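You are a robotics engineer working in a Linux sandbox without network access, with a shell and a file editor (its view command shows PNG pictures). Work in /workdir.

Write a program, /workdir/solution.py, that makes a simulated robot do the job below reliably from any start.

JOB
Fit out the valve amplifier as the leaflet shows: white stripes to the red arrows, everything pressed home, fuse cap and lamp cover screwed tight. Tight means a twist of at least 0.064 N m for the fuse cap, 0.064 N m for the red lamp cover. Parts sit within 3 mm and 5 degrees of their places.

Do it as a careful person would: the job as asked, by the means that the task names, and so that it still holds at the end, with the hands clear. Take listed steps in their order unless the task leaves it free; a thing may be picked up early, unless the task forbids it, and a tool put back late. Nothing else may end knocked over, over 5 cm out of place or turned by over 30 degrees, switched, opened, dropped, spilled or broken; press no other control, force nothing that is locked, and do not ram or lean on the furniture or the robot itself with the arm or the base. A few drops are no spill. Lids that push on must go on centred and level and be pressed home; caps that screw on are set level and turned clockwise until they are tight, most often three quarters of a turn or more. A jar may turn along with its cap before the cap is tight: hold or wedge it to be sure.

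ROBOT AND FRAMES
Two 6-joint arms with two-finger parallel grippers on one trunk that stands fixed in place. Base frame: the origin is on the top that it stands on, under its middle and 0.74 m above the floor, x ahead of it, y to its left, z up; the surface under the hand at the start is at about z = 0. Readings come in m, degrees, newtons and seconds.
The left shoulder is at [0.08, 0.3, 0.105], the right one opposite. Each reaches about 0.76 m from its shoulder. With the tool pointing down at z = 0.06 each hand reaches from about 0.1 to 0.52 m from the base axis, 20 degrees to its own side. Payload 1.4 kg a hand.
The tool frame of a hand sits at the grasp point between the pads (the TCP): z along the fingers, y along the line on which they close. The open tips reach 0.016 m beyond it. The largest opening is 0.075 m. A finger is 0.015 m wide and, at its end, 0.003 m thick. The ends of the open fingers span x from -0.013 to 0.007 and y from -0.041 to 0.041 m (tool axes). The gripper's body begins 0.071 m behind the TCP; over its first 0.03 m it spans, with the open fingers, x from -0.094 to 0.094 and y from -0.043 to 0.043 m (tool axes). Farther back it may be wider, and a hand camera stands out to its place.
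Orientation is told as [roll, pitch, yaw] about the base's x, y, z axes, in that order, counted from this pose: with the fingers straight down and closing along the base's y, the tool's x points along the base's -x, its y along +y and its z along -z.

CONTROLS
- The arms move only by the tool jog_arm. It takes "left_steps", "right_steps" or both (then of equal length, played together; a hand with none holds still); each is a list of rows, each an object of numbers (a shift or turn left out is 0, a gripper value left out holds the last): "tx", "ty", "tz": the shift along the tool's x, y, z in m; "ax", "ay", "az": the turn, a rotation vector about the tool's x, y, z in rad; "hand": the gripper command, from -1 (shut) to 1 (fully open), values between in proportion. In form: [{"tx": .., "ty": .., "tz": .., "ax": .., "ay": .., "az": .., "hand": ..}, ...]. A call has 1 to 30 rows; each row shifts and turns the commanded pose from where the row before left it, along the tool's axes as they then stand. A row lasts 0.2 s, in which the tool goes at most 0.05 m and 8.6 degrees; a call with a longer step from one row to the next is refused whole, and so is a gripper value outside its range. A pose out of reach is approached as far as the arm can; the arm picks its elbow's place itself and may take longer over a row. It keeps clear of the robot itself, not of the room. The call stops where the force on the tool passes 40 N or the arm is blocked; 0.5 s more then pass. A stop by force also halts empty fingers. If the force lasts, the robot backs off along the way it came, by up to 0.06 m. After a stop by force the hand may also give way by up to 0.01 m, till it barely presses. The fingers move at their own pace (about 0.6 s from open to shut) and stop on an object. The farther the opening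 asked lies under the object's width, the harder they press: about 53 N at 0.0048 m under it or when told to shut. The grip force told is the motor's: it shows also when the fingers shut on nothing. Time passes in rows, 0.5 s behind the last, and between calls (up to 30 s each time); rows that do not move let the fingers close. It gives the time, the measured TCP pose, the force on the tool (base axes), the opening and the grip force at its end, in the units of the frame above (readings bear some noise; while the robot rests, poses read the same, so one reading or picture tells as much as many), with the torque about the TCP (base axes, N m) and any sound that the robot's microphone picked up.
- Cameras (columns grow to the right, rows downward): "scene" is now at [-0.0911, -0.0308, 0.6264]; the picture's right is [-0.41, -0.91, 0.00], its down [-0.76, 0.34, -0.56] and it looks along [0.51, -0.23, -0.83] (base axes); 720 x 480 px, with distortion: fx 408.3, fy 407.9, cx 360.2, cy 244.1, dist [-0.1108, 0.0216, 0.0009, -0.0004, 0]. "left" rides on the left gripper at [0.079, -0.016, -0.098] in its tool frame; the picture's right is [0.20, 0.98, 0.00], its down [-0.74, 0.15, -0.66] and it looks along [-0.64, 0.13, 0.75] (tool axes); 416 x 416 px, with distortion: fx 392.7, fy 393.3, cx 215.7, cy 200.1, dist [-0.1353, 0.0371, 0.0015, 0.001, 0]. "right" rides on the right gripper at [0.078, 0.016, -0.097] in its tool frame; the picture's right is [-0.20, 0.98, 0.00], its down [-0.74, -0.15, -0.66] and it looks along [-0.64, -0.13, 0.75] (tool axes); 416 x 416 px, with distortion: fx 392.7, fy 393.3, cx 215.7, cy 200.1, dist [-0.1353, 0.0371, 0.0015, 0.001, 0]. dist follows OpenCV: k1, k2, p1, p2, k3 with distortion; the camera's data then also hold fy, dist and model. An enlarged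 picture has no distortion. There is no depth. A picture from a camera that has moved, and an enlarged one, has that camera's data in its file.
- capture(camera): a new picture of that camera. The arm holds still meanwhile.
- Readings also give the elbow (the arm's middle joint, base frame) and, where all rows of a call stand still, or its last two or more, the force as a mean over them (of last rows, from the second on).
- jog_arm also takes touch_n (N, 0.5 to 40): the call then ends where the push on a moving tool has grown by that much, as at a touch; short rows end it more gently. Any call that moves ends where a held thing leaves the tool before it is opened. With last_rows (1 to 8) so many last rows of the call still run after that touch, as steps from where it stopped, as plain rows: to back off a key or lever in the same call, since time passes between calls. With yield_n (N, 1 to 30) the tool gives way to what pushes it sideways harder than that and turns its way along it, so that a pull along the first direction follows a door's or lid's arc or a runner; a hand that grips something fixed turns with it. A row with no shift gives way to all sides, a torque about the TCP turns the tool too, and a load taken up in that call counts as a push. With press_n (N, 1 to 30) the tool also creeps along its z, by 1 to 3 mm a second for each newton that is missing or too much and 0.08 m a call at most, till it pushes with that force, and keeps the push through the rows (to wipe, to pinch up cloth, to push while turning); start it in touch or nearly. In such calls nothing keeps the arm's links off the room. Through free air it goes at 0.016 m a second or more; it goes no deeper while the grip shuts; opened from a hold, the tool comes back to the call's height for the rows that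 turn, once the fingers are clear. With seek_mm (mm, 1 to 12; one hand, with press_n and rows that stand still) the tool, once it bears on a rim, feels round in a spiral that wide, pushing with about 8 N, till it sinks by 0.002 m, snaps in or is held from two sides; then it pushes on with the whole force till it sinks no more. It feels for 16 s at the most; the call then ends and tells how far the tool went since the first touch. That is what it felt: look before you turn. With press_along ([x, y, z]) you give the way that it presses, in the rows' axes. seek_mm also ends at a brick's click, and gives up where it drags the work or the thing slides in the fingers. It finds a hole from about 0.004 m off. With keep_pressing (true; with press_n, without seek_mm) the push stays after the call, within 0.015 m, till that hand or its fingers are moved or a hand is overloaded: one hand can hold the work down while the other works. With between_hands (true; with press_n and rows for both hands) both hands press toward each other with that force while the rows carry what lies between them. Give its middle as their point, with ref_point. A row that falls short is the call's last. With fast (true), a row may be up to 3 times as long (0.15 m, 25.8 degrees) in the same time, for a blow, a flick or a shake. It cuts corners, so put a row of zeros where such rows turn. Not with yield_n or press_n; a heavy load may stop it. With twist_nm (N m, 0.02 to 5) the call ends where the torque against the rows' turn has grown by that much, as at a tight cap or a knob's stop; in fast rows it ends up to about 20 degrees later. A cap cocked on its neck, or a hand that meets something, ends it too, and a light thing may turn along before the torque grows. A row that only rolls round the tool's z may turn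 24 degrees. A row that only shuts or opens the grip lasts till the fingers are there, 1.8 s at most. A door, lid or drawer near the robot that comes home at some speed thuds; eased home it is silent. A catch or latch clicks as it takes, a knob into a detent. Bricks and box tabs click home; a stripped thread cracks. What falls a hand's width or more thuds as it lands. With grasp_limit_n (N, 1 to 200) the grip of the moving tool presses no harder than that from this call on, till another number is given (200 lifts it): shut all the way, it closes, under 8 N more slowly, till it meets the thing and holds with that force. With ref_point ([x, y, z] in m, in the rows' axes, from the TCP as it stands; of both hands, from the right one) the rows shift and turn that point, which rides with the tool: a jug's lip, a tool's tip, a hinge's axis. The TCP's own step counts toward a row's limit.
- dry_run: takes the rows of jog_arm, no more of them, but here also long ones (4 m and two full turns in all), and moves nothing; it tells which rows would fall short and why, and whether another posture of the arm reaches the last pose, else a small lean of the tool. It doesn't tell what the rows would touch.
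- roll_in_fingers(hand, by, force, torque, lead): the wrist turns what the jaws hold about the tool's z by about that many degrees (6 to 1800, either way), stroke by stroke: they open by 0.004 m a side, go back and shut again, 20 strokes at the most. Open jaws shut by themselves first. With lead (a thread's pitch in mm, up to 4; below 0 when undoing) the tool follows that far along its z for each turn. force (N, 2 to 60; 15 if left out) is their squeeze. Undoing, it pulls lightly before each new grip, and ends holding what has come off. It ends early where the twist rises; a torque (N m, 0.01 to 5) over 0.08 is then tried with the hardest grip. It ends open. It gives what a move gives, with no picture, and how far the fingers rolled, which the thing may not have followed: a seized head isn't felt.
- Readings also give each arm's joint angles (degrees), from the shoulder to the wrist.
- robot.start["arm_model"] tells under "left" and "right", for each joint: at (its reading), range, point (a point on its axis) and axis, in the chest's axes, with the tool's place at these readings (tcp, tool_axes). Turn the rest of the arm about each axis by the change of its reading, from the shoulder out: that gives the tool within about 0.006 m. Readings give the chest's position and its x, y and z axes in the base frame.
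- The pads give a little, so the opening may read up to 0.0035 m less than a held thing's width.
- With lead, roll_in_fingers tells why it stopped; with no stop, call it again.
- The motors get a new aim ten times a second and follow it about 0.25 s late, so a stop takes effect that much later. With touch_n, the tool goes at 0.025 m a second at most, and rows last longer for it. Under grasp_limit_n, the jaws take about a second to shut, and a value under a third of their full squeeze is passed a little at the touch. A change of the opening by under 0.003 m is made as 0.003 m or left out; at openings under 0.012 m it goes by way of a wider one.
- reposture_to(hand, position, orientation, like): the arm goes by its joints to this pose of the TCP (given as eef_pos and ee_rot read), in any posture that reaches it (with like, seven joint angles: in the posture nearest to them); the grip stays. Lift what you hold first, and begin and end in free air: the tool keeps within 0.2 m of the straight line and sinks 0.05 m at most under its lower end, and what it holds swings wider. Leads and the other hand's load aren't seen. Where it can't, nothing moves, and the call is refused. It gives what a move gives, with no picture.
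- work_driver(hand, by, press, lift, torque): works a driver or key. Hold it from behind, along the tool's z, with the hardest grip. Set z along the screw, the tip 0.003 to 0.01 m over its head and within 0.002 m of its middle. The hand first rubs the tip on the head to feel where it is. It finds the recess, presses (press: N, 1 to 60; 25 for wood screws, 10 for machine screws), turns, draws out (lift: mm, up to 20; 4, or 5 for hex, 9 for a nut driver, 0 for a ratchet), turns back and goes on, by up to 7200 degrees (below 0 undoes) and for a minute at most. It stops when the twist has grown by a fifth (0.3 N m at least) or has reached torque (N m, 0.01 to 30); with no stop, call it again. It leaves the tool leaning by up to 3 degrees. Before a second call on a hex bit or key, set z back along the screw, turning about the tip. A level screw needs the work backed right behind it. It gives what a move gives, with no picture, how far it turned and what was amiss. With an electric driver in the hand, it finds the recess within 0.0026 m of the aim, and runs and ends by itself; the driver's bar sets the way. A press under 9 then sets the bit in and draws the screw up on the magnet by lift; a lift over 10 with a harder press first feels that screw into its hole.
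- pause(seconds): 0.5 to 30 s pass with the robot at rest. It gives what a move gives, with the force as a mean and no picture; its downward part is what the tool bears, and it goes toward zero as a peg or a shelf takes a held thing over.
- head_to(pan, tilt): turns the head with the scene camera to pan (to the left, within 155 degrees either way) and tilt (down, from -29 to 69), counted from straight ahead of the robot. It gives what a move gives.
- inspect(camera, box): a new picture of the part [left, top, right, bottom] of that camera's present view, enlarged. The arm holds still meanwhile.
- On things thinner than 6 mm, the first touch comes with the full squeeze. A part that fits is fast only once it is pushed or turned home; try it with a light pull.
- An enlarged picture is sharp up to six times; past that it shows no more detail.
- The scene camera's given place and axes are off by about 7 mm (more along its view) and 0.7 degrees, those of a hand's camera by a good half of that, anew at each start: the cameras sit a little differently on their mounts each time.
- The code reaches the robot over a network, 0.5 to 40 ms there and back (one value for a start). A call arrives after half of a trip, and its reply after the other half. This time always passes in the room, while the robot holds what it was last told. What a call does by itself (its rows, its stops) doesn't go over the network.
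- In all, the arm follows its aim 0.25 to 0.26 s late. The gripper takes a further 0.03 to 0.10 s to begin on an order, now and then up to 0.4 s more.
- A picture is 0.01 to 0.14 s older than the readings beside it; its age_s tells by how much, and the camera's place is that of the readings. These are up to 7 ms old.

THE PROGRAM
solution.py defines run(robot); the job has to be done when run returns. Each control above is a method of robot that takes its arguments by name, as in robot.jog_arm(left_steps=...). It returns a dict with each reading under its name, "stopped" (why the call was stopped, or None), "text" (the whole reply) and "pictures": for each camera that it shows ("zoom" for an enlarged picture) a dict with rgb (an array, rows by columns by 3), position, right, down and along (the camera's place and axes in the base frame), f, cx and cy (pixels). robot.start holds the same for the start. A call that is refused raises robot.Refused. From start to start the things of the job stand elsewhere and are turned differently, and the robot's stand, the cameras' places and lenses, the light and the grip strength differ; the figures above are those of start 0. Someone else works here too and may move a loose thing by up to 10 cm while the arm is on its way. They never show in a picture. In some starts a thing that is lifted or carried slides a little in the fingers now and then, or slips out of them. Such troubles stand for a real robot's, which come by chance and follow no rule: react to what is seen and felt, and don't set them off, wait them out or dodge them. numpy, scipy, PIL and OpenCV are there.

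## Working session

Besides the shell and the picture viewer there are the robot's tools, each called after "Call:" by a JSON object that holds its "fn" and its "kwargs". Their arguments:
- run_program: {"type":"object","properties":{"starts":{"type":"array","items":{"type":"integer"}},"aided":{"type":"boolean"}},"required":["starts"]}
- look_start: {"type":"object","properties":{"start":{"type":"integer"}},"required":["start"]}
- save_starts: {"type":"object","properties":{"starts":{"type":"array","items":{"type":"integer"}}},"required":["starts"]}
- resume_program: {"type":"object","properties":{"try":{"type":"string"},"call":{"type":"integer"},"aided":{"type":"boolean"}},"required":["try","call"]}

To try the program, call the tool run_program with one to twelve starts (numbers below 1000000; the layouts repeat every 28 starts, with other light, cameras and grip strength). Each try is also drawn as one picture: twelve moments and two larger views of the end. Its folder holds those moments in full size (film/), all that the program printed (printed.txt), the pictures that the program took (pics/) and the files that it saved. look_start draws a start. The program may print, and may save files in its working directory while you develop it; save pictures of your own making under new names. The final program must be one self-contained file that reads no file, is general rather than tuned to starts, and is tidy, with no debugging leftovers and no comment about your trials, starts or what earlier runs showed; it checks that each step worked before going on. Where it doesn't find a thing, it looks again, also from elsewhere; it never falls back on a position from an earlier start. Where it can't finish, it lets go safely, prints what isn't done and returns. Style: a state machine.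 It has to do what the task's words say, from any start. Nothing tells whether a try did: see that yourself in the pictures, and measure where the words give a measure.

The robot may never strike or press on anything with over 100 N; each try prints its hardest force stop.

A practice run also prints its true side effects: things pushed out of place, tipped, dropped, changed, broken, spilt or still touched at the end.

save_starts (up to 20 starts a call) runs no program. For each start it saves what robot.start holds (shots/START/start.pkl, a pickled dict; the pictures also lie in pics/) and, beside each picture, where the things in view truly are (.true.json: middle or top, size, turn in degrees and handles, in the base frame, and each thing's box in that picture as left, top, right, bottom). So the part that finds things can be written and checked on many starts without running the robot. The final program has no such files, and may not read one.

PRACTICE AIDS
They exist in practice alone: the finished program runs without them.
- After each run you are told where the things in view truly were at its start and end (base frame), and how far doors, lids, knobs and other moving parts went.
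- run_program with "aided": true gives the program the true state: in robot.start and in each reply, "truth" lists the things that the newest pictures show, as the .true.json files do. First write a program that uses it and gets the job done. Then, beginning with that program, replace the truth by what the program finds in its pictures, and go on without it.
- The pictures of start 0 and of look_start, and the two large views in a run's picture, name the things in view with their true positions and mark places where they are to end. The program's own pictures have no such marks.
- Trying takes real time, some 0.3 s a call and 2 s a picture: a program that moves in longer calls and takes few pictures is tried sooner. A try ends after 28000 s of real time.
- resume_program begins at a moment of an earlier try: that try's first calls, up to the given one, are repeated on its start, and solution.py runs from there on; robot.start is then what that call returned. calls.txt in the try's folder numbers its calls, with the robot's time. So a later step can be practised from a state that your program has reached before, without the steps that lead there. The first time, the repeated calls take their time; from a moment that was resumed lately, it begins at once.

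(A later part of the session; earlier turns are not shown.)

```bash
cd /workdir; cat src/70_plan.py
```

```text
# ----------------------------------------------------------------------------
# Planning how a part gets to its seat, by way of rests where it is gripped anew
# ----------------------------------------------------------------------------

PARK = np.array([0, -45, 100, 20, 90, 0]) * DEG
SPINS = 24
SPIN_STEP = 2 * np.pi / SPINS
LEANS = np.array([0] + [sign * lean for lean in (8, 16, 24, 32, 40, 45, 50, 55, 60, 68, 79, 90, 105, 120) for sign in (1, -1)]) * DEG
FINGER_ROOM, LEAST_GAP, LEAST_MARGIN, HOVER = 0.005, 0.003, 3 * DEG, 0.035
HOPELESS = 20.0
DECK_RESTS = [(-0.066, -0.045), (0.03, 0.155), (0.0, -0.168)]


@functools.cache
def grasps_of(kind):
    """The ways to hold a part: for each the side, the opening and the tool's pose in the part's frame.

    The fingers close across the axis. With no lean they point down along it; the hand's camera is on the x side.
    """
    bite = float(np.clip(kind.radius - 0.006, 0.002, 0.006))
    heights, solids, grasps = np.linspace(0, kind.length, 100), Part(kind, pose()).solids(), []
    for height, lean in itertools.product(np.array(kind.holds) * MM, LEANS):
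        tool = pose(axis_turn(1, lean) @ np.diag([1, -1, -1]), (0, 0, height)) @ pose(place=(0, 0, bite - TIP_Z))
        x, _, z = apply(inverse(tool), heights[:, None] * UP).T
        radius = kind.radius_at(heights[(z < TIP_Z) & (z > -0.04) & (x < FINGER_EDGE_X) & (x > finger_back(z))]).max()
        for side in SIDES:
            palm = hand_spheres(side, 0)
            palm = palm[palm[:, 2] < -0.06]
            if radius < kind.radius_at(height) + 0.0012 and gaps(solids, apply(tool, palm[:, :3]), palm[:, 3], floor=False) > 0.006:
                grasps.append((side, 2 * (kind.radius + FINGER_ROOM), tool))
    return grasps


def margins(calibration, side, joints):
    return joint_margin(joints - calibration.joint_errors(side, np.zeros(6)))


def empty_hand(side, opening, solids):
    """A router for the open hand while the other arm is parked."""
    return Router(side, solids + arm_solids(other_side(side), PARK), hand_spheres(side, opening))


def room_for(calibration, router, tools):
    """The gap round the arm at tool poses; -1 where it does not reach."""
    joints = joints_for(router.side, tools)
    good = margins(calibration, router.side, joints) > LEAST_MARGIN / 2
    room = np.full(good.shape, -1.0)
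    room[good] = router.gaps(joints[good])
    return room


def way_off(calibration, router, tool, length):
    """The shift by which the tool best gets clear from a pose, and the least gap on that way."""
    back, inward = -tool[:3, 2], unit((arm_root(router.side) - tool[:3, 3]) * (1, 1, 0))
    ways = length * unit(np.array([back, back + 0.5 * UP, back + 2 * UP, UP, UP + 0.5 * inward, back + UP + inward, back + 0.5 * inward]))
    shares = np.array([0.15, 0.4, 0.7, 1.0])
    room = room_for(calibration, router, shifted(tool, ways[:, None] * shares[:, None]))
    best = np.argmax(np.minimum(room, 0.002 + 0.01 * shares).sum(1) + 3 * np.minimum(room.min(1), 0.003) - 0.0002 * np.arange(len(ways)))
    return ways[best], room[best].min()


def way_from(calibration, bench, part, side, opening, tool):
    """The same for the open hand, so far that it is well clear of the part."""
    router, hand = empty_hand(side, opening, bench.obstacles([part]) + part.solids()), hand_spheres(side, opening)
    for length in (HOVER, 0.05, 0.065, 0.08):
        way, room = way_off(calibration, router, tool, length)
        if room < -0.5 or gaps(part.solids(), apply(shifted(tool, way), hand[:, :3]), hand[:, 3], floor=False) > 0.009:
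            break
    return way, room


@dataclass(eq=False)
class Rest:
    """A pose in which a part may be, but for its spin, and how far it has to be lifted from there."""

    frame: np.ndarray
    lift: float = 0.02
    cost: float = 0.0
    hole: bool = False


@dataclass
class Pick:
    """How a part is taken: the open hand comes to the tool pose from that pose shifted by the way."""

    cost: float
    side: str
    opening: float
    tool: np.ndarray
    way: np.ndarray


def rest_of(part):
    """The rest in which a part is, and its spin there."""
    if part.stands:
        return Rest(part.frame, 0.02 + 0.012 * (part.in_rack or part.in_stand)), 0
    frame = along_axis(part.frame[:3, 2], part.frame[:3, 3])
    return Rest(frame), round(heading((inverse(frame) @ part.frame)[:3, 0]) / SPIN_STEP)


def free_rests(bench, part, solids):
    """Places where a part can be put down: lying on the mat, standing on something flat, or in the rack."""
    kind, spots = part.kind, level_grid((0.1, 0.56), (-0.8, 0.7), 0.0, 0.025).reshape(-1, 3)
    spots = spots[on_mat(bench.chassis, spots, 0.08)]
    room = np.min([gaps(solids, spots[:, None] + height * UP, 0.0, floor=False) for height in (0.003, 0.03)], 0)
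    reach = np.min([abs(np.linalg.norm(spots - arm_root(side) * (1, 1, 0), axis=1) - 0.3) for side in SIDES], 0)
    merit, rests = np.where((room > min(kind.length / 2 + 0.012, FAR - 0.001)) & (reach < 0.2), room - 0.1 * reach, -np.inf), []
    for _ in range(14):
        spot = spots[np.argmax(merit)]
        if np.isinf(merit.max()):
            break
        merit[np.linalg.norm(spots - spot, axis=1) < 0.08] = -np.inf
        feet, axes = bench.laid(kind, np.tile(spot, (12, 1)), heading(circle(12)))
        rests += [Rest(along_axis(axis, foot), cost=0.2) for foot, axis in zip(feet, axes)]
        if kind.radius > 0.004 and not kind.stripe:
            rests.append(Rest(pose(place=spot), cost=0.1))
    if kind.stripe:
        raised = [Rest(bench.rack @ flat_pose(*hole, 0, RACK_FOOT), 0.032, 0.3, hole=True) for hole in RACK_HOLES]
    else:
        raised = [Rest(bench.chassis @ flat_pose(*place, 0, DECK_Z), cost=0.3) for place in DECK_RESTS if 0.006 < kind.radius < 0.012]
    clear = gaps(solids, np.reshape([rest.frame[:3, 3] + 0.04 * UP for rest in raised], (-1, 1, 3)), kind.radius, floor=False) > 0.004
    return rests + list(itertools.compress(raised, clear))


def crowding(gap):
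    return 0.8 * np.clip(1.3 - gap / 0.01, 0, 1) ** 2 + 0.15 * np.clip(1 - gap / 0.03, 0, 1)


class Reaches:
    """All the ways in which an arm can hold a part at some rests; the fields are arrays of equal length."""

    def __init__(self, calibration, solids, rests, grasps, slant=0.15):
        frames, lifts = np.reshape([rest.frame for rest in rests], (-1, 4, 4)), np.array([rest.lift for rest in rests])
        holds = spun(np.arange(SPINS) * SPIN_STEP)[:, None] @ np.array([tool for _, _, tool in grasps])
        upward = np.einsum("ri,sgij->rsgj", frames[:, 2, :3], holds[..., :3, 1:3])
        level = (upward[..., 1] < -0.45) & (abs(upward[..., 0]) < slant)
        rows = []
        for side, opening in sorted({grasp[:2] for grasp in grasps}):
            rest, spin, grasp = np.nonzero(level & [grasp[:2] == (side, opening) for grasp in grasps])
            tools = frames[rest] @ holds[spin, grasp]
            joints, above = (joints_for(side, shifted(tools, share * lifts[rest, None] * UP)) for share in (0, 1))
            margin = np.minimum(margins(calibration, side, joints), margins(calibration, side, above))
            good, router = np.flatnonzero(margin > LEAST_MARGIN), empty_hand(side, opening, solids)
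            for batch in np.array_split(good, 1 + len(good) // 400):
                gap = router.gaps(joints[batch])
                cost = crowding(gap) + 0.2 * np.clip(1 - margin[batch] / (15 * DEG), 0, 1) + 0.25 * (1 + tools[batch, 2, 2])
                cost += abs(tools[batch, 2, 1])
                rows.append(np.column_stack([rest[batch], spin[batch], grasp[batch], cost, joints[batch]])[gap > LEAST_GAP])
        table = np.concatenate(rows)
        self.rest, self.spin, self.grasp = table[:, :3].T.astype(int)
        self.cost, self.joints = table[:, 3], table[:, 4:]

    def least(self, rows, count, values):
        """For each row and spin, the least of these ways' costs added to a table's values at the opposite spin."""
        best = np.full((count, SPINS), np.inf)
        np.minimum.at(best, rows, self.cost[:, None] + np.take_along_axis(values, (self.spin[:, None] - np.arange(SPINS)) % SPINS, 1))
        return best


def detour(posture, joints):
    """The cost of getting from where the arm is; it makes a new plan keep to the last one."""
    return 0.3 * np.tanh(sweep(posture, joints) / 8)


class TightSpot:
    """The search for some hold on a part that is too far away or too close to other things for the plain ones.

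    A hold is given by the tool's three angles, the height on the part, how far the fingertips pass
    its axis, where across the pads that lies, and how much the way in is steeper than the tool.
    """

    def __init__(self, calibration, solids, part, side, posture):
        self.calibration, self.part, self.side, self.posture = calibration, part, side, posture
        kind, self.router = part.kind, empty_hand(side, 0.0, solids)
        self.low = np.array([-75 * DEG, -60 * DEG, -np.pi, 0.018 if kind.stripe else 0.003, 0.0015, -0.01, 0.0])
        self.high = np.array([75 * DEG, 60 * DEG, np.pi, kind.length - 0.004, 0.008, 0.004, 1.5])
        heights = np.union1d(kind.heights, np.linspace(0, kind.length, 9))[:, None, None]
        self.skin = apply(part.frame, (heights * UP + kind.radius_at(heights) * circle(12)).reshape(-1, 3))
        self.shut = hand_spheres(side, 0.0)
        self.parting = hand_spheres(side, 1.0) - self.shut

    def holds(self, values):
        """Tool poses, openings and ways in."""
        pitch, slant, roll, height, bite, across, steeper = np.clip(values, self.low, self.high).T
        turn = axis_turn(2, heading(self.part.middle - arm_root(self.side))) @ axis_turn(1, pitch) @ axis_turn(0, slant)
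        pad = np.column_stack([np.maximum(across, finger_back(TIP_Z - bite) + 0.003), 0 * bite, TIP_Z - bite])
        tools = pose(turn @ axis_turn(2, roll) @ TOOL_DOWN, self.part.point(height)) @ pose(place=-pad)
        x, y, z = np.moveaxis(apply(inverse(tools), self.skin), -1, 0)
        between = (z < TIP_Z + 0.006) & (x < FINGER_EDGE_X + 0.006) & (x > finger_back(z) - 0.006)
        half = np.maximum(np.where(between, abs(y), 0).max(1), self.part.kind.radius_at(height))
        return tools, 2 * (half + 0.0035), HOVER * unit(steeper[:, None] * UP - tools[:, :3, 2])

    def rate(self, values):
        """How good holds are, and their least gaps."""
        tools, openings, ways = self.holds(values)
        skew = np.arcsin(np.minimum(abs(tools[:, :3, 1] @ self.part.frame[:3, 2]), 1))
        path = joints_for(self.side, shifted(tools, np.array([0, 0.5, 1])[:, None, None] * ways))
        good = (margins(self.calibration, self.side, path).min(0) > LEAST_MARGIN) & (openings < FULL_OPENING)
        good &= (skew < 25 * DEG) | (self.part.kind.length < 0.03)
        palm, room = self.shut[self.shut[:, 2] < -0.06], np.full(len(values), -1.0)
        if good.any():
            self.router.on_tool = self.shut + self.parting * openings[good, None, None]
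            room[good] = np.min([self.router.gaps(joints[good]) for joints in path]
                                + [gaps(self.part.solids(), apply(tools[good], palm[:, :3]), palm[:, 3], floor=False)], 0)
        merit = np.minimum(room, 0.007) + 0.8 * np.clip(values[:, 4], 0, 0.005) - 0.007 * np.minimum(skew, 100 * DEG - skew)
        return merit - 0.01 * np.nan_to_num(detour(self.posture, path[2])) - 0.002 * abs(tools[:, 2, 1]), room

    def best(self):
        values = np.random.default_rng(0).uniform(self.low, self.high, (6000, len(self.low)))
        merits, found = self.rate(values)[0], []
        spread = (self.high - self.low) * (0.06, 0.06, 0.025, 0.15, 0.2, 0.2, 0.2)
        while len(found) < 5 and merits.max() > -0.5:
            seed = values[np.argmax(merits)]
            merits[np.linalg.norm(values[:, :3] - seed[:3], axis=1) < 0.5] = -1
            found.append(seed + climb(lambda offsets, _: self.rate(seed + offsets)[0], spread, 8, 64))
        if not found:
            return None
        merits, room = self.rate(np.array(found))
        best = np.argmax(merits)
        tool, opening, way = (entry[best] for entry in self.holds(np.array(found)))
        return Pick(HOPELESS / 2 - 100 * merits[best], self.side, opening, tool, way) if room[best] > 0.0005 else None


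class Plan:
    """What it costs to bring a part to one of some seats, from each rest and each grasp, at each spin of its stripe.

    Rests keep clear of the later solids, which are those of the parts still to be seated.
    """

    def __init__(self, calibration, bench, part, seats, later):
        self.calibration, self.bench, self.part, self.seats, self.later = calibration, bench, part, seats, later
        kind, solids = part.kind, bench.obstacles([part]) + later
        self.grasps = grasps_of(kind)
        self.rests = free_rests(bench, part, solids)
        between = Reaches(calibration, solids, self.rests, self.grasps)
        self.to_seat = np.full((len(self.grasps), SPINS), np.inf)
        ways = self.seat_ways(self.grasps)
        np.minimum.at(self.to_seat, (ways.grasp, ways.spin), ways.cost)
        if not kind.stripe:
            self.to_seat[:] = self.to_seat.min(1, keepdims=True)
        self.by_rest = np.full(self.to_seat.shape, np.inf)
        for _ in range(4):
            onward = between.least(between.rest, len(self.rests), np.minimum(self.to_seat, self.by_rest)[between.grasp])
            self.from_rest = np.minimum(onward, HOPELESS) + np.array([1 + rest.cost for rest in self.rests])[:, None]
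            self.by_rest = between.least(between.grasp, len(self.grasps), self.from_rest[between.rest])

    def seat_ways(self, grasps):
        kind = self.part.kind
        rests = [Rest(seat.frame(self.bench.chassis), seat.lift) for seat in self.seats]
        ways = Reaches(self.calibration, self.bench.obstacles([self.part]), rests, grasps)
        lean = np.array([np.arctan2(-tool[0, 2], -tool[2, 2]) for _, _, tool in grasps])[ways.grasp]
        ways.cost += (1.5 if kind.length > 0.05 else 4.0) * (abs(lean - 12 * DEG) / (45 * DEG)) ** 2
        if kind.stripe:
            turn = abs(wrap(ways.spin * SPIN_STEP))
            ways.cost += np.where((turn < 50 * DEG) & (lean > -20 * DEG), 0.3 * turn, np.inf)
        if kind in (CAP, COVER):
            ways.cost += 0.4 * np.maximum(10 - np.bincount(ways.grasp)[ways.grasp], 0)
        return ways

    def pick(self, may_seat, postures):
        """How the part is best taken from where it is, or None; the postures are those that the arms have now."""
        rest, spin = rest_of(self.part)
        solids = self.bench.obstacles([self.part])
        ways = Reaches(self.calibration, solids, [rest], self.grasps, 0.3)
        onward = np.minimum(self.to_seat, self.by_rest) if may_seat else self.by_rest
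        now = np.array([postures[side] for side, _, _ in self.grasps])[ways.grasp]
        costs = ways.cost + onward[ways.grasp, (ways.spin - spin) % SPINS] + detour(now, ways.joints)
        for index in np.argsort(costs)[:min(25, np.isfinite(costs).sum())]:
            side, opening, _ = self.grasps[ways.grasp[index]]
            tool = tool_pose(side, ways.joints[index])
            way, room = way_from(self.calibration, self.bench, self.part, side, opening, tool)
            if room > 0.002:
                return Pick(costs[index], side, opening, tool, way)
        picks = [TightSpot(self.calibration, solids, self.part, side, postures[side]).best() for side in SIDES]
        return min(filter(None, picks), key=lambda pick: pick.cost, default=None)

    def puts(self, side, opening, grip, may_seat):
        """The seats and rests for a part that is held so, best first, each with the part's pose there."""
        spin = heading(inverse(grip)[:3, 1]) + np.pi / 2
        whole, choices = round(spin / SPIN_STEP), []
        if may_seat:
            turn = whole * SPIN_STEP if self.part.kind.stripe else spin
            ways = self.seat_ways([(side, opening, spun(-turn) @ inverse(grip))])
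            costs = np.where((ways.spin == whole % SPINS) | (not self.part.kind.stripe), ways.cost, np.inf)
            choices += [(cost, self.seats[rest], self.seats[rest].frame(self.bench.chassis) @ spun(at * SPIN_STEP - turn))
                        for cost, rest, at in zip(costs, ways.rest, ways.spin)]
        solids = self.bench.obstacles([self.part])
        ways = Reaches(self.calibration, solids + self.later, self.rests, [(side, opening, spun(-spin) @ inverse(grip))], 0.5)
        costs = ways.cost + self.from_rest[ways.rest, (ways.spin - whole) % SPINS]
        choices += [(cost, self.rests[rest], self.rests[rest].frame @ spun(at * SPIN_STEP - spin))
                    for cost, rest, at in zip(costs, ways.rest, ways.spin)]
        router = empty_hand(side, opening, solids)
        for cost, place, frame in sorted((choice for choice in choices if np.isfinite(choice[0])), key=lambda choice: choice[0]):
            column = shifted(frame @ inverse(grip), np.linspace(0, place.lift, 5)[:, None] * UP)
            if room_for(self.calibration, router, column).min() > 0.001:
                yield place, frame
```

```bash
cd /workdir; cat src/80_eyes.py
```

```text
# ----------------------------------------------------------------------------
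# Moving the arms about, and looking
# ----------------------------------------------------------------------------

class Arms:
    """Moves one arm at a time among all that is known, with the other one parked."""

    def __init__(self, rig, bench):
        self.rig, self.bench = rig, bench
        self.side, self.held, self.grip = "right", None, None
        self.unexplored = [box(bench.chassis, (-0.2, -0.6, -0.1), (0.5, 0.6, 0.11))]

    def router(self, side, opening):
        on_tool, other = hand_spheres(side, opening), other_side(side)
        if self.held and side == self.side:
            spheres = self.held.spheres()
            on_tool = np.vstack([on_tool, np.column_stack([apply(self.grip, spheres[:, :3]), spheres[:, 3]])])
        return Router(side, self.bench.obstacles([self.held]) + self.unexplored + arm_solids(other, self.rig.joints(other)), on_tool)

    def move(self, side, goal, opening=None):
        router = self.router(side, min(self.rig.width(side), opening or FULL_OPENING))
        self.rig.jog(side, router.rows(router.route(self.rig.joints(side), goal)), opening, fast=True)

    def park(self, side):
        if sweep(self.rig.joints(side), PARK) > 1:
            self.move(side, PARK)

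    def park_both(self):
        for side in (self.side, other_side(self.side)):
            self.park(side)

    def can_reach(self, goal):
        try:
            self.router(self.side, self.rig.width(self.side)).route(self.rig.joints(self.side), goal)
        except Trouble:
            return False
        return True

    def travel(self, side, goal, opening=None):
        self.park(other_side(side))
        self.side = side
        self.move(side, goal, opening)

    def postures(self):
        return {side: self.rig.joints(side) for side in SIDES}

    def follow(self):
        """Brings the held part's pose up to date; returns the tool's."""
        tool = self.rig.tool(self.side)
        self.held.frame = tool @ self.grip
        return tool

    def views(self, side, point, distances):
        """Postures in which the hand's camera looks at a point from clear air, and its poses there."""
        swing, slope, roll, distance = (grid.ravel() for grid in np.meshgrid(
            heading(circle(18)), np.array([5, 20, 35, 48]) * DEG, heading(circle(18)), distances))
        turns = axis_turn(2, swing) @ axis_turn(1, slope) @ axis_turn(2, roll) @ TOOL_DOWN
        cameras = pose(turns, point + distance[:, None] * (0.12 * turns[..., 1] - turns[..., 2]))
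        joints = joints_for(side, cameras @ inverse(self.rig.calibration.mount(side)))
        good = np.flatnonzero(joint_margin(joints) > 6 * DEG)
        good = good[empty_hand(side, FULL_OPENING, self.bench.obstacles() + self.unexplored).gaps(joints[good]) > 0.025]
        return joints[good], cameras[good]


class Eyes:
    """Keeps the bench and the calibration up to date from pictures."""

    def __init__(self, rig, bench, arms):
        self.rig, self.bench, self.arms = rig, bench, arms
        self.gains = {camera: np.ones(3) for camera in rig.lenses}
        self.unseen = np.zeros((0, 3))

    def screens(self, camera, without=(), fixtures=None):
        rig, solids = self.rig, list(self.bench.fixtures() if fixtures is None else fixtures)
        solids += [solid for part in self.bench.parts if part.sure and part not in without for solid in part.solids()]
        solids += [solid for side in SIDES if side != camera for solid in arm_solids(side, rig.joints(side))]
        fingers = [corners for side in SIDES for corners in finger_corners(rig.tool(side), rig.width(side))]
        return Screens([solid.corners() for solid in solids] + fingers)

    def sight(self, picture, without=(), fixtures=None):
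        screens = self.screens(picture.camera, without, fixtures)
        gains = white_balance(picture, self.bench.chassis, screens)
        if gains is not None:
            self.gains[picture.camera] = gains
        return Sight(picture, self.gains[picture.camera], screens)

    def register(self, picture, reach):
        """Takes in the marks of the chassis that a picture shows; returns how many."""
        return self.rig.calibration.take_in(picture, self.screens(picture.camera), reach)

    # Calibrating

    def calibrate(self):
        rig, bench = self.rig, self.bench
        rig.turn_head(bench.chassis[:3, 3])
        corners = apply(bench.chassis, [(x, y, DECK_Z) for x in (-0.09, 0.09) for y in (-0.17, 0.17)])
        if not self.register(rig.look_closely("scene", corners), 0.025):
            raise Trouble("the chassis does not show clearly")
        for side in SIDES:
            bench.move_chassis(rig.calibration.chassis)
            self.calibrate_arm(side)
        rig.calibration.fix_chassis()
        bench.move_chassis(rig.calibration.chassis)

    def calibrate_arm(self, side):
        """Looks at the chassis in postures that differ as much as they can."""
        rig, used, pictures, good = self.rig, [], [], 0
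        for y in (0.1, -0.1, 0.05, -0.05, 0.0, 0.1, -0.1, 0.05, -0.05):
            joints, cameras = self.arms.views(side, apply(self.bench.chassis, (0, y + 0.03 * SIDES[side], DECK_Z)), (0.22, 0.28, 0.36))
            if len(joints) and good < 5:
                novelty = np.min([np.minimum(abs(joints - before)[:, 3:], 50 * DEG).sum(1) for before in used], 0) if used else 0
                best = np.argmin(8 * cameras[:, 2, 3] + 4 * cameras[:, 2, 2] + sweep(joints, rig.joints(side)) / 10 - novelty / (30 * DEG))
                used.append(joints[best])
                self.arms.travel(side, joints[best], FULL_OPENING)
                pictures.append(rig.look(side))
                good += self.register(pictures[-1], 0.025) > 0
        self.arms.park(side)
        rig.calibration.take_in_fingertips(pictures + [rig.look(side)], rig.width(side))
        if good < 2:
            raise Trouble(f"the {side} hand's camera does not find the chassis")

    # Finding parts

    def survey(self):
        """Goes over the whole mat with the head's camera."""
        rig, bench, wide, tiles = self.rig, self.bench, [], []
        for y in np.arange(-0.39, 0.6, 0.225):
            wide.append(rig.turn_head(apply(bench.chassis, (0, y, 0))))
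            for x in (-0.23, 0, 0.24):
                tile = rig.look_closely("scene", apply(bench.chassis, [(x + u, y + v, 0.02) for u in (-0.12, 0.12) for v in (-0.113, 0.113)]), 0.05)
                if tile:
                    self.register(tile, 0.012)
                    tiles.append(tile)
        rig.calibration.head_moved()
        for picture in wide + tiles:
            rig.calibration.locate(picture)
        sights = [self.sight(picture, fixtures=bench.fixtures()[:-4]) for picture in wide + tiles]
        bench.rack = fit_outline(sights, bench.rack, board_outline(RACK_HALF, RACK_TOP), "wood")
        bench.tray = fit_outline(sights, bench.tray, board_outline(TRAY_HALF, TRAY_TOP), "wood")
        bench.leaflet = fit_outline(sights, bench.leaflet, leaflet_outline, "pale")
        sights, screens = sights[len(wide):], self.screens("scene")
        for sight in sights:
            sight.screens = screens
        bench.rack = max((fit_rack(sight, bench.rack, 0.008) for sight in sights), key=lambda fit: fit[1])[0]
        self.arms.unexplored, self.unseen = [], bench.ground_cells()
        self.take_stock(sights)

    def take_stock(self, sights):
        """Adds the missing parts that show to the bench, in the place of doubtful ones, and strikes off the ground that was seen."""
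        bench = self.bench
        bench.parts = [part for part in bench.parts if part.sure or not any(sight.sees(part.middle) for sight in sights)]
        fuse = find_fuse(sights, bench) if bench.missing(FUSE) else None
        bench.parts += [fuse] if fuse else []
        for part in find_parts(sights, bench, [kind for kind in KINDS if bench.missing(kind)]):
            if not any(overlap(part, other) or overlap(other, part) for other in bench.parts):
                bench.parts.append(part)
        ranked = sorted(bench.parts, key=lambda part: -part.quality - part.fitted)
        bench.parts = [part for kind in KINDS for part in [part for part in ranked if part.kind is kind][:kind.count]]
        for sight in sights:
            pixels = sight.picture.project(self.unseen)
            bare = (sight.share(pixels, COLOURS.index("ground")) > 0.6) | (sight.picture.camera != "scene")
            self.unseen = self.unseen[~(bare & sight.picture.holds(pixels, 25) & sight.sees(self.unseen))]

    def review(self, picture, chosen=None):
        """Measures the loose parts that a hand's picture shows whole, gives up those that are gone, and takes in new ones."""
        sight = self.sight(picture)
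        for part in self.bench.loose():
            sight.screens = self.screens(picture.camera, [part])
            whole = sight.sees(part.corners() + 0.002 * UP).mean() > 0.8 and picture.scale_at(part.middle) < 0.0009
            if part is chosen or whole and not part.examined and not part.in_rack:
                met = refit(sight, self.bench, part)
                part.quality = met if part is chosen else max(met, part.quality)
                if met < DOUBTFUL * part.kind.least:
                    self.give_up(part)
        sight.screens = self.screens(picture.camera)
        self.take_stock([sight])

    def give_up(self, part):
        """Strikes a part off the bench and marks the ground round it to be searched."""
        self.bench.parts.remove(part)
        cells = self.bench.ground_cells()
        far = np.linalg.norm(self.unseen - part.middle, axis=1) >= 0.13
        self.unseen = np.vstack([self.unseen[far], cells[np.linalg.norm(cells - part.middle, axis=1) < 0.13]])

    def search(self):
        """Looks with a hand's camera at the likeliest ground not yet seen; returns whether there was any."""
        rig, bench = self.rig, self.bench
        sure = [solid for part in bench.parts if part.sure for solid in part.solids()]
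        while len(self.unseen):
            weights = bench.chance_of_parts(self.unseen) * (gaps(sure, self.unseen[:, None], 0.006, floor=False) > 0)
            for part in bench.parts:
                weights += (not part.sure) * 5 * (np.linalg.norm(self.unseen - part.middle, axis=1) < 0.025)
            apart = np.linalg.norm(self.unseen[:, None] - self.unseen, axis=-1)
            centre = np.argmax((apart < 0.07) @ weights)
            if weights[apart[centre] < 0.07].sum() < 2:
                break
            target, near, choices = self.unseen[centre], apart[centre] < 0.16, []
            screens = Screens([solid.corners() for solid in bench.fixtures() + sure])
            for side in SIDES:
                joints, cameras = self.arms.views(side, target, (0.24, 0.32))
                effort = sweep(joints, rig.joints(side)) / 60 + 0.1 * (side != self.arms.side)
                for index in np.argsort(effort + cameras[:, 2, 2])[:120:2]:
                    pixels = rig.lenses[side].project(self.unseen[near], cameras[index])
                    shows = rig.lenses[side].holds(pixels, 30) & (pixels[:, 1] < 280) & ~screens.hide(cameras[index, :3, 3], self.unseen[near])
                    choices.append((weights[near] @ shows * np.exp(-effort[index]), side, joints[index]))
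            gain, side, joints = max(choices, key=lambda choice: choice[0], default=(0, None, None))
            if gain > 1:
                self.arms.travel(side, joints, FULL_OPENING)
                picture = rig.look(side)
                self.register(picture, 0.008)
                self.review(picture)
                self.unseen = self.unseen[np.linalg.norm(self.unseen - target, axis=1) > 0.02]
                return True
            self.unseen = self.unseen[apart[centre] > 0.04]
        return False

    # Looking at one part

    def look_with_hand(self):
        picture = self.rig.look(self.arms.side)
        self.register(picture, 0.008)
        return picture

    def examine(self, part):
        """Measures a part from a clear view of its side, and of its end if that tells which way round it is."""
        rig, choices = self.rig, []
        screens, slant = Screens([solid.corners() for solid in self.bench.obstacles([part])]), 0.6 if part.kind is SHIELD else 0.0
        for side in SIDES:
            joints, cameras = self.arms.views(side, part.middle, (0.2, 0.26))
            facing = unit(cameras[:, :3, 3] - part.middle) @ part.frame[:3, 2]
            costs = sweep(joints, rig.joints(side)) / 15 + (side != self.arms.side) + 4 * np.maximum(abs(abs(facing) - slant), 0.3 - slant / 3)
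            for index in np.argsort(costs)[:60]:
                choices.append((costs[index] + 10 * screens.hide(cameras[index, :3, 3], part.corners() + 0.002 * UP).mean(), side, joints[index]))
        if not choices:
            raise Trouble(f"there is no good view of the {part.kind.name}")
        _, side, joints = sorted(choices, key=lambda choice: choice[0])[min(7 * part.setbacks, len(choices) - 1)]
        self.arms.travel(side, joints, FULL_OPENING)
        self.review(self.look_with_hand(), part)
        if part not in self.bench.parts:
            raise Trouble(f"no {part.kind.name} shows where it was expected")
        part.examined = True

    def check(self, part):
        """Measures a part once more from just short of the hold on it."""
        bench, picture = self.bench, self.look_with_hand()
        sight = self.sight(picture, [part])
        if part.in_rack:
            bench.rack = fit_rack(sight, bench.rack, 0.008)[0]
        met = refit(sight, bench, part, 0.002)
        if met < DOUBTFUL * part.kind.least:
            part.examined = False
            raise Trouble(f"the {part.kind.name} does not show from above the hold")
        foot, axis = bench.rested(part.kind, part.middle, part.frame[:3, 2])
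        if met > part.kind.least:
            part.frame = self.rig.calibration.take_in_level(picture, part.middle, foot[2] + axis[2] * part.kind.length / 2) @ part.frame

    def look_in_hand(self, target=None, level=None):
        """Measures how the part sits between the fingers, with its foot on the level if that is known.

        Returns the sight, which also takes in the target.
        """
        arms, rig, part = self.arms, self.rig, self.arms.held
        arms.follow()
        picture = self.look_with_hand()
        tool = arms.follow()
        if part.kind.length < 0.05:
            picture = rig.look_closely(arms.side, np.vstack([part.corners()] + ([] if target is None else [target])), 0.008) or picture
        sight = self.sight(picture, [part])
        fit_held(sight, part, tool)
        if level is not None:
            ray = part.frame[:3, 3] - sight.eye
            part.frame = shifted(part.frame, ray * np.clip((level - part.frame[2, 3]) / ray[2], -0.015, 0.015))
        if part.kind.stripe:
            find_stripe(sight, part)
        arms.grip = inverse(tool) @ part.frame
        sight.screens = self.screens(arms.side, fixtures=[])
        return sight

    def find_holder(self, sight, kind, place):
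        """Where the foot of a holder on the deck shows."""
        frame, met = fit_edges(sight, kind, pose(place=place), place, 0.0012 * np.eye(6)[:2])
        return frame[:3, 3] if met > DOUBTFUL * kind.least else place

    def confirm(self, part):
        """Makes sure that a part has stayed in its seat."""
        sight = self.sight(self.look_with_hand(), [part])
        moves = np.diag([0.0008, 0.0008, 0.002, 2 * DEG, 2 * DEG, 0])
        frame, met = fit_edges(sight, part.kind, part.frame, part.frame[:3, 3], moves)
        return frame, met
```

```bash
cd /workdir; cat src/85_hands.py src/90_job.py
```

```text
# ----------------------------------------------------------------------------
# Taking parts, putting them down and fitting them
# ----------------------------------------------------------------------------

GENTLE_SQUEEZE, FULL_SQUEEZE = 20.0, 200.0
HOLE_PLAY = 0.0008
TIGHT_TWIST, MOST_TURNS = 0.15, 3


def pinched(kind, grip):
    """How a part sits in the tool's frame once the pads have centred it and squared it up."""
    foot, axis = grip[:3, 3], grip[:3, 2].copy()
    crosswise = abs(axis[1]) < 0.6
    height = np.clip((np.array([0, 0, TIP_Z - 0.005]) - foot) @ axis, 0, kind.length) if crosswise else kind.length / 2
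    pinch = (foot + height * axis) * (1, 0, 1)
    axis = unit(axis * (1, not crosswise, 1))
    return along_axis(axis, pinch - height * axis, grip[:3, 0]), height


def search_pattern(play):
    """Offsets in widening rings, so close that a hole with that play cannot be missed."""
    return np.concatenate([np.zeros((3, 3))] + [1.5 * play * ring * circle(6 * ring) for ring in (1, 2)])


class Hands:
    """The work of the hand that holds a part."""

    def __init__(self, rig, bench, arms, eyes):
        self.rig, self.bench, self.arms, self.eyes = rig, bench, arms, eyes
        self.opening, self.width = FULL_OPENING, 0.0

    def settle_at(self, tool, speed=0.06, tolerance=0.0015):
        """Glides to a pose and makes up for what the arm stays short of it."""
        rig, side = self.rig, self.arms.side
        lead = rig.lead_toward(side, tool)
        rig.glide(side, tool, speed, lead)
        if np.linalg.norm(rig.tool(side)[:3, 3] - tool[:3, 3]) > tolerance:
            rig.glide(side, tool, speed, np.clip(lead + joints_for(side, tool) - rig.joints(side), -3 * JOINT_LAG, 3 * JOINT_LAG))

    def squeeze(self, kind):
        self.rig.set_fingers(self.arms.side, 0.0, GENTLE_SQUEEZE if kind.length < 0.05 and kind is not KNOB else FULL_SQUEEZE)

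    def take(self, part, pick):
        rig, arms, side = self.rig, self.arms, pick.side
        self.opening = pick.opening
        if abs(rig.aim[side] - pick.opening) > 0.002:
            rig.set_fingers(side, pick.opening)
        rig.glide(side, shifted(pick.tool, 0.7 * pick.way))
        self.settle_at(pick.tool)
        self.squeeze(part.kind)
        grip, height = pinched(part.kind, inverse(rig.tool(side)) @ part.frame)
        self.width = rig.width(side)
        if not part.kind.radius_at(height) < self.width < pick.opening - 0.003:
            raise Trouble(f"the fingers did not close on the {part.kind.name}")
        arms.held, arms.grip = part, grip

    def holds(self):
        return self.arms.held is not None and self.rig.width(self.arms.side) > 0.6 * self.width

    def make_sure_of_hold(self):
        if not self.holds():
            raise Trouble(f"the {self.arms.held.kind.name} has slipped out of the fingers")

    def lift(self, straight):
        """Draws the part straight up by so much, or else takes the best way into the clear."""
        rig, side = self.rig, self.arms.side
        tool = rig.tool(side)
        way = straight * UP if straight else way_off(rig.calibration, self.arms.router(side, self.width), tool, HOVER)[0]
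        rig.glide(side, shifted(tool, way), 0.06)
        self.arms.follow()
        self.make_sure_of_hold()

    def let_go(self):
        rig, arms, part = self.rig, self.arms, self.arms.held
        rig.ease(arms.side)
        rig.set_fingers(arms.side, self.opening)
        arms.held = None
        self.back_off(part)

    def back_off(self, part):
        rig, side = self.rig, self.arms.side
        tool = rig.tool(side)
        way, _ = way_from(rig.calibration, self.bench, part, side, self.opening, tool)
        rig.glide(side, shifted(tool, way))

    def aim(self, place, frame, level=None):
        """Looks at the held part and its place; returns the pose in which it is to end there."""
        bench, part, foot = self.bench, self.arms.held, frame[:3, 3]
        self.make_sure_of_hold()
        if isinstance(place, Rest):
            sight = self.eyes.look_in_hand(level=level)
            if place.hole:
                bench.rack = fit_rack(sight, bench.rack, 0.008)[0]
                foot = bench.hole_near(foot)
        else:
            post = np.array([*foot[:2], DECK_Z])
            sight = self.eyes.look_in_hand(post + 0.01 * np.vstack([circle(4), 2.5 * UP]), level)
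            if place.holder:
                foot = foot + self.eyes.find_holder(sight, place.holder, post) - post
        keyed = isinstance(place, Seat) and part.kind.stripe
        return along_axis(frame[:3, 2], foot, (frame if keyed else part.frame)[:3, 0])

    def line_up(self, place, frame):
        """Moves the part until it shows right over its place; returns the pose in which it is to end."""
        rig, arms = self.rig, self.arms
        for _ in range(3):
            frame = self.aim(place, frame)
            column = shifted(frame @ inverse(arms.grip), np.linspace(place.lift, 0, 4)[:, None] * UP)
            step = step_between(rig.tool(arms.side), column[0])
            room = room_for(rig.calibration, empty_hand(arms.side, self.width, self.bench.obstacles([arms.held])), column)
            if room.min() < 0 or np.linalg.norm(step[3:]) > 30 * DEG:
                raise Trouble(f"the {arms.held.kind.name} sits too differently in the fingers")
            if np.linalg.norm(step[:3]) < 0.005 and np.linalg.norm(step[3:]) < 5 * DEG:
                break
            rig.glide(arms.side, column[0])
        return frame

    def feed_in(self, place, frame, rim, play):
        """Feels for the way past a rim in light touches, then lowers the part to its pose."""
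        rig, arms, descent, clearance = self.rig, self.arms, None, 0.004
        for attempt, offset in enumerate(search_pattern(play)):
            above = shifted(frame, offset + (rim + clearance - frame[2, 3]) * UP) @ inverse(arms.grip)
            descent = descent or Descent(rig, arms.side, arms.grip[:3, 3], above)
            descent.hover_at(above, play / 2)
            if descent.feel_down(rim, frame[2, 3]) < rim - min(0.4 * (rim - frame[2, 3]), 0.006):
                return
            if attempt < 2:
                frame, clearance = self.aim(place, frame, rim), 0.003
                descent.point = arms.grip[:3, 3]
        raise Trouble(f"the {arms.held.kind.name} does not go in")

    def put_down(self, rest, frame):
        arms, part = self.arms, self.arms.held
        frame = self.line_up(rest, frame)
        if rest.hole:
            self.feed_in(rest, frame, RACK_TOP - 0.002, HOLE_PLAY)
        else:
            self.settle_at(shifted(frame, -0.0015 * UP) @ inverse(arms.grip), 0.04, 0.004)
        self.make_sure_of_hold()
        arms.follow()
        part.move_to(frame[:3, 3], frame[:3, 2])
        part.examined = part.stands
        self.let_go()

    def press_home(self, seat):
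        """Pushes until the part snaps in, if it is one that does, and has come down to its level."""
        rig, arms = self.rig, self.arms
        for force in seat.push + np.array([0, 4, 8]):
            rig.push(arms.side, arms.grip[:3, 3], force)
            self.make_sure_of_hold()
            arms.follow()
            if "snap" in rig.heard if seat.push > 10 else arms.held.frame[2, 3] < seat.level + 0.003:
                return
        raise Trouble(f"the {arms.held.kind.name} does not go home")

    def insert(self, seat, frame):
        part = self.arms.held
        frame = self.line_up(seat, frame)
        if part.kind.stripe and not part.stripe_seen:
            raise Trouble(f"the stripe of the {part.kind.name} does not show")
        self.rig.heard = ""
        self.feed_in(seat, frame, seat.rim, seat.play)
        self.press_home(seat)
        return frame

    def screw_tight(self, seat):
        """Turns a cap clockwise, in strokes as long as the arm has room for, until it resists."""
        rig, arms, side, part = self.rig, self.arms, self.arms.side, self.arms.held
        rig.ease(side)
        tool = arms.follow()
        axis, spins = pose(place=part.frame[:3, 3]), np.arange(-30, 31) * 8 * DEG
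        tools = axis @ spun(spins) @ inverse(axis) @ tool
        tight_spots = np.flatnonzero(room_for(rig.calibration, empty_hand(side, self.opening, self.bench.obstacles([part])), tools) < 0.002)
        first, last = tight_spots[tight_spots < 30].max(initial=-1) + 1, tight_spots[tight_spots > 30].min(initial=61) - 1
        if last - first < 4:
            raise Trouble(f"there is no room to turn the {part.kind.name}")
        at, turned = 30, 0.0
        while turned < MOST_TURNS * 2 * np.pi:
            if at > first:
                stroke = joints_for(side, shifted(tools[first:at][::-1], -0.003 * UP))
                if rig.jog(side, stroke, twist_nm=TIGHT_TWIST)["stopped"]:
                    return
                turned += spins[at] - spins[first]
            rig.set_fingers(side, self.opening)
            rig.jog(side, joints_for(side, np.concatenate([tools[first + 1:last:2], tools[[last, last]]])), fast=True)
            self.squeeze(part.kind)
            self.make_sure_of_hold()
            at = last
        raise Trouble(f"the {part.kind.name} does not get tight")


# ----------------------------------------------------------------------------
# The job
# ----------------------------------------------------------------------------

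MOST_SETBACKS, MOST_SETBACKS_OF_SEAT, MOST_LEGS = 40, 8, 90


class State(enum.Enum):
    """Each state is worked by the job's method of that name, which returns the next state."""

    PREPARE = "prepare"
    SURVEY = "survey"
    SEARCH = "search"
    CHOOSE = "choose"
    APPROACH = "approach"
    GRASP = "grasp"
    CARRY = "carry"
    SET_DOWN = "set_down"
    INSERT = "insert"
    FASTEN = "fasten"
    CONFIRM = "confirm"
    RECOVER = "recover"
    FINISH = "finish"
    DONE = "done"


class Job:
    def __init__(self, robot):
        self.rig, self.seats = Rig(robot), leaflet_seats()
        self.bench = self.arms = self.eyes = self.hands = None
        self.seat = self.plan = self.pick = self.place = self.frame = None
        self.may_seat, self.calibrated, self.failed_in = False, False, None
        self.setbacks = self.legs = 0

    def run(self):
        state = State.PREPARE
        while state is not State.DONE:
            try:
                state = getattr(self, state.value)()
            except Trouble as trouble:
                print(f"{state.value}: {trouble}")
                self.setbacks += 1
                self.failed_in = self.failed_in if state is State.RECOVER else state
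                state = State.RECOVER if self.setbacks < MOST_SETBACKS else State.FINISH

    @property
    def part(self):
        return self.plan.part

    def future_solids(self, seats):
        return [solid for seat in seats if not seat.done for solid in Part(seat.kind, seat.frame(self.bench.chassis)).solids()]

    def plan_for(self, part, seat):
        return Plan(self.rig.calibration, self.bench, part, [seat], self.future_solids(self.seats))

    # Getting to know the bench

    def prepare(self):
        rig = self.rig
        place = find_chassis(rig.lenses["scene"])
        for y in (0.0, -0.3, 0.3):
            place = place or find_chassis(rig.turn_head(np.array([0.35, y, 0.0])))
        if place is None:
            print("The chassis is nowhere to be seen.")
            return State.FINISH
        rig.calibration.place_chassis(*place)
        self.bench = Bench(rig.calibration.chassis)
        self.arms = Arms(rig, self.bench)
        self.eyes = Eyes(rig, self.bench, self.arms)
        self.hands = Hands(rig, self.bench, self.arms, self.eyes)
        self.arms.park_both()
        self.eyes.calibrate()
        self.calibrated = True
        return State.SURVEY

    def survey(self):
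        self.arms.park_both()
        self.eyes.survey()
        return State.SEARCH

    def search(self):
        wanted = any(self.bench.missing(seat.kind) for seat in self.seats if not seat.done)
        return State.SEARCH if wanted and self.eyes.search() else State.CHOOSE

    # Choosing what to do next

    def choose(self):
        open_seats = [seat for seat in self.seats if not seat.done]
        due = [seat for seat in open_seats if seat.step == open_seats[0].step and seat.setbacks < MOST_SETBACKS_OF_SEAT]
        if not due or self.legs > MOST_LEGS:
            return State.FINISH
        self.seat = min(due, key=lambda seat: seat.setbacks // 2)
        for part in self.bench.loose():
            if part.sure and not part.safe and self.gets_shut_in(part) and self.move_aside(part):
                return State.APPROACH
        parts = self.bench.loose(self.seat.kind)
        if not parts:
            self.seat.setbacks += 3
            return State.SURVEY
        choices = []
        for part in parts:
            plan = self.plan_for(part, self.seat)
            pick = plan.pick(True, self.arms.postures())
            if pick and pick.cost < HOPELESS:
                choices.append((pick.cost + part.setbacks + 5 * (not part.sure), plan, pick))
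        if choices:
            _, self.plan, self.pick = min(choices, key=lambda choice: choice[0])
            self.may_seat = True
            return State.APPROACH
        self.seat.setbacks += 1
        near = [(min(np.linalg.norm(other.middle - part.middle) for part in parts), other) for other in self.bench.loose()]
        for distance, other in sorted(near, key=lambda entry: entry[0]):
            if 0 < distance < 0.12 and self.move_aside(other):
                return State.APPROACH
        return State.CHOOSE

    def gets_shut_in(self, part):
        """Whether the parts that are fitted before this one would leave no good hold on it; it is asked only once."""
        own = [seat for seat in self.seats if seat.kind is part.kind and not seat.done]
        part.safe = True
        if not own:
            return False
        before = self.future_solids([seat for seat in self.seats if seat.step <= own[0].step and own != [seat]])
        if gaps(before, part.middle[None] + 0.05 * UP, 0.09, floor=False) > 0.05:
            return False
        ways = Reaches(self.rig.calibration, self.bench.obstacles([part]) + before, [rest_of(part)[0]], grasps_of(part.kind), 0.3)
        return ways.cost.min(initial=np.inf) > 1.1

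    def move_aside(self, part):
        """Plans to bring a part to a good rest before its turn; returns whether that can be done."""
        self.plan = self.plan_for(part, next(seat for seat in self.seats if seat.kind is part.kind and not seat.done))
        self.may_seat = False
        self.pick = self.plan.pick(False, self.arms.postures())
        return self.pick is not None and self.pick.cost < HOPELESS

    # One leg of a part's way

    def approach(self):
        """Looks at the part from just short of the hold, until the best hold is the one that the hand is at."""
        rig, arms, part = self.rig, self.arms, self.part
        self.legs += 1
        for _ in range(6):
            hovers = part.examined and (part.oriented or part.kind is not SHIELD)
            if not hovers:
                self.eyes.examine(part)
                part.setbacks += part.kind is SHIELD and not part.oriented
            else:
                hover = shifted(self.pick.tool, self.pick.way)
                arms.travel(self.pick.side, joints_for(self.pick.side, hover), self.pick.opening)
                self.eyes.check(part)
            self.pick = self.plan.pick(self.may_seat, arms.postures())
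            if self.pick is None:
                raise Trouble(f"there is no hold on the {part.kind.name}")
            step = step_between(rig.tool(arms.side), shifted(self.pick.tool, self.pick.way))
            if hovers and self.pick.side == arms.side and np.linalg.norm(step[:3]) < 0.02 and np.linalg.norm(step[3:]) < 20 * DEG:
                return State.GRASP
        raise Trouble(f"no hold on the {part.kind.name} stays good")

    def grasp(self):
        straight = 0.025 * (self.part.in_rack or self.part.in_stand)
        self.hands.take(self.part, self.pick)
        self.hands.lift(straight)
        self.eyes.look_in_hand()
        return State.CARRY

    def carry(self):
        arms = self.arms
        for self.place, self.frame in itertools.islice(self.plan.puts(arms.side, self.pick.opening, arms.grip, self.may_seat), 8):
            goal = joints_for(arms.side, shifted(self.frame, self.place.lift * UP) @ inverse(arms.grip))
            if arms.can_reach(goal):
                arms.travel(arms.side, goal)
                return State.SET_DOWN if isinstance(self.place, Rest) else State.INSERT
        raise Trouble(f"there is no place for the {self.part.kind.name} as it is held")

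    def set_down(self):
        self.hands.put_down(self.place, self.frame)
        return State.CHOOSE

    def insert(self):
        self.frame = self.hands.insert(self.seat, self.frame)
        return State.FASTEN if self.seat.kind in (CAP, COVER) else State.CONFIRM

    def fasten(self):
        self.hands.screw_tight(self.seat)
        return State.CONFIRM

    def confirm(self):
        self.part.frame = self.frame
        self.hands.let_go()
        self.eyes.confirm(self.part)
        self.part.fitted = self.seat.done = True
        return State.CHOOSE

    # When something has not worked

    def recover(self):
        rig, arms, hands = self.rig, self.arms, self.hands
        if not self.calibrated:
            return State.PREPARE if self.setbacks < 3 else State.FINISH
        if self.failed_in in (State.SURVEY, State.SEARCH, State.CHOOSE):
            return State.CHOOSE
        self.part.setbacks += 1
        self.seat.setbacks += self.may_seat
        if hands.holds():
            if self.failed_in in (State.SET_DOWN, State.INSERT, State.FASTEN):
                arms.follow()
                hands.lift(max(self.frame[2, 3] + self.place.lift - self.part.frame[2, 3], 0.002))
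            self.may_seat &= self.part.setbacks % 2 == 1
            self.eyes.look_in_hand()
            return State.CARRY
        if arms.held:
            self.eyes.give_up(arms.held)
            arms.held = None
        if self.failed_in is not State.APPROACH:
            rig.set_fingers(arms.side, hands.opening)
            hands.back_off(self.part)
        self.part.examined = False
        return State.SEARCH

    def finish(self):
        try:
            if self.hands and self.hands.holds():
                self.may_seat = False
                self.carry()
                self.set_down()
            if self.arms:
                self.arms.park_both()
        except Trouble as trouble:
            print(f"finish: {trouble}")
        for seat in self.seats:
            if not seat.done:
                print(f"Not done: step {seat.step}, a {seat.kind.name}.")
        return State.DONE


def run(robot):
    Job(robot).run()
```

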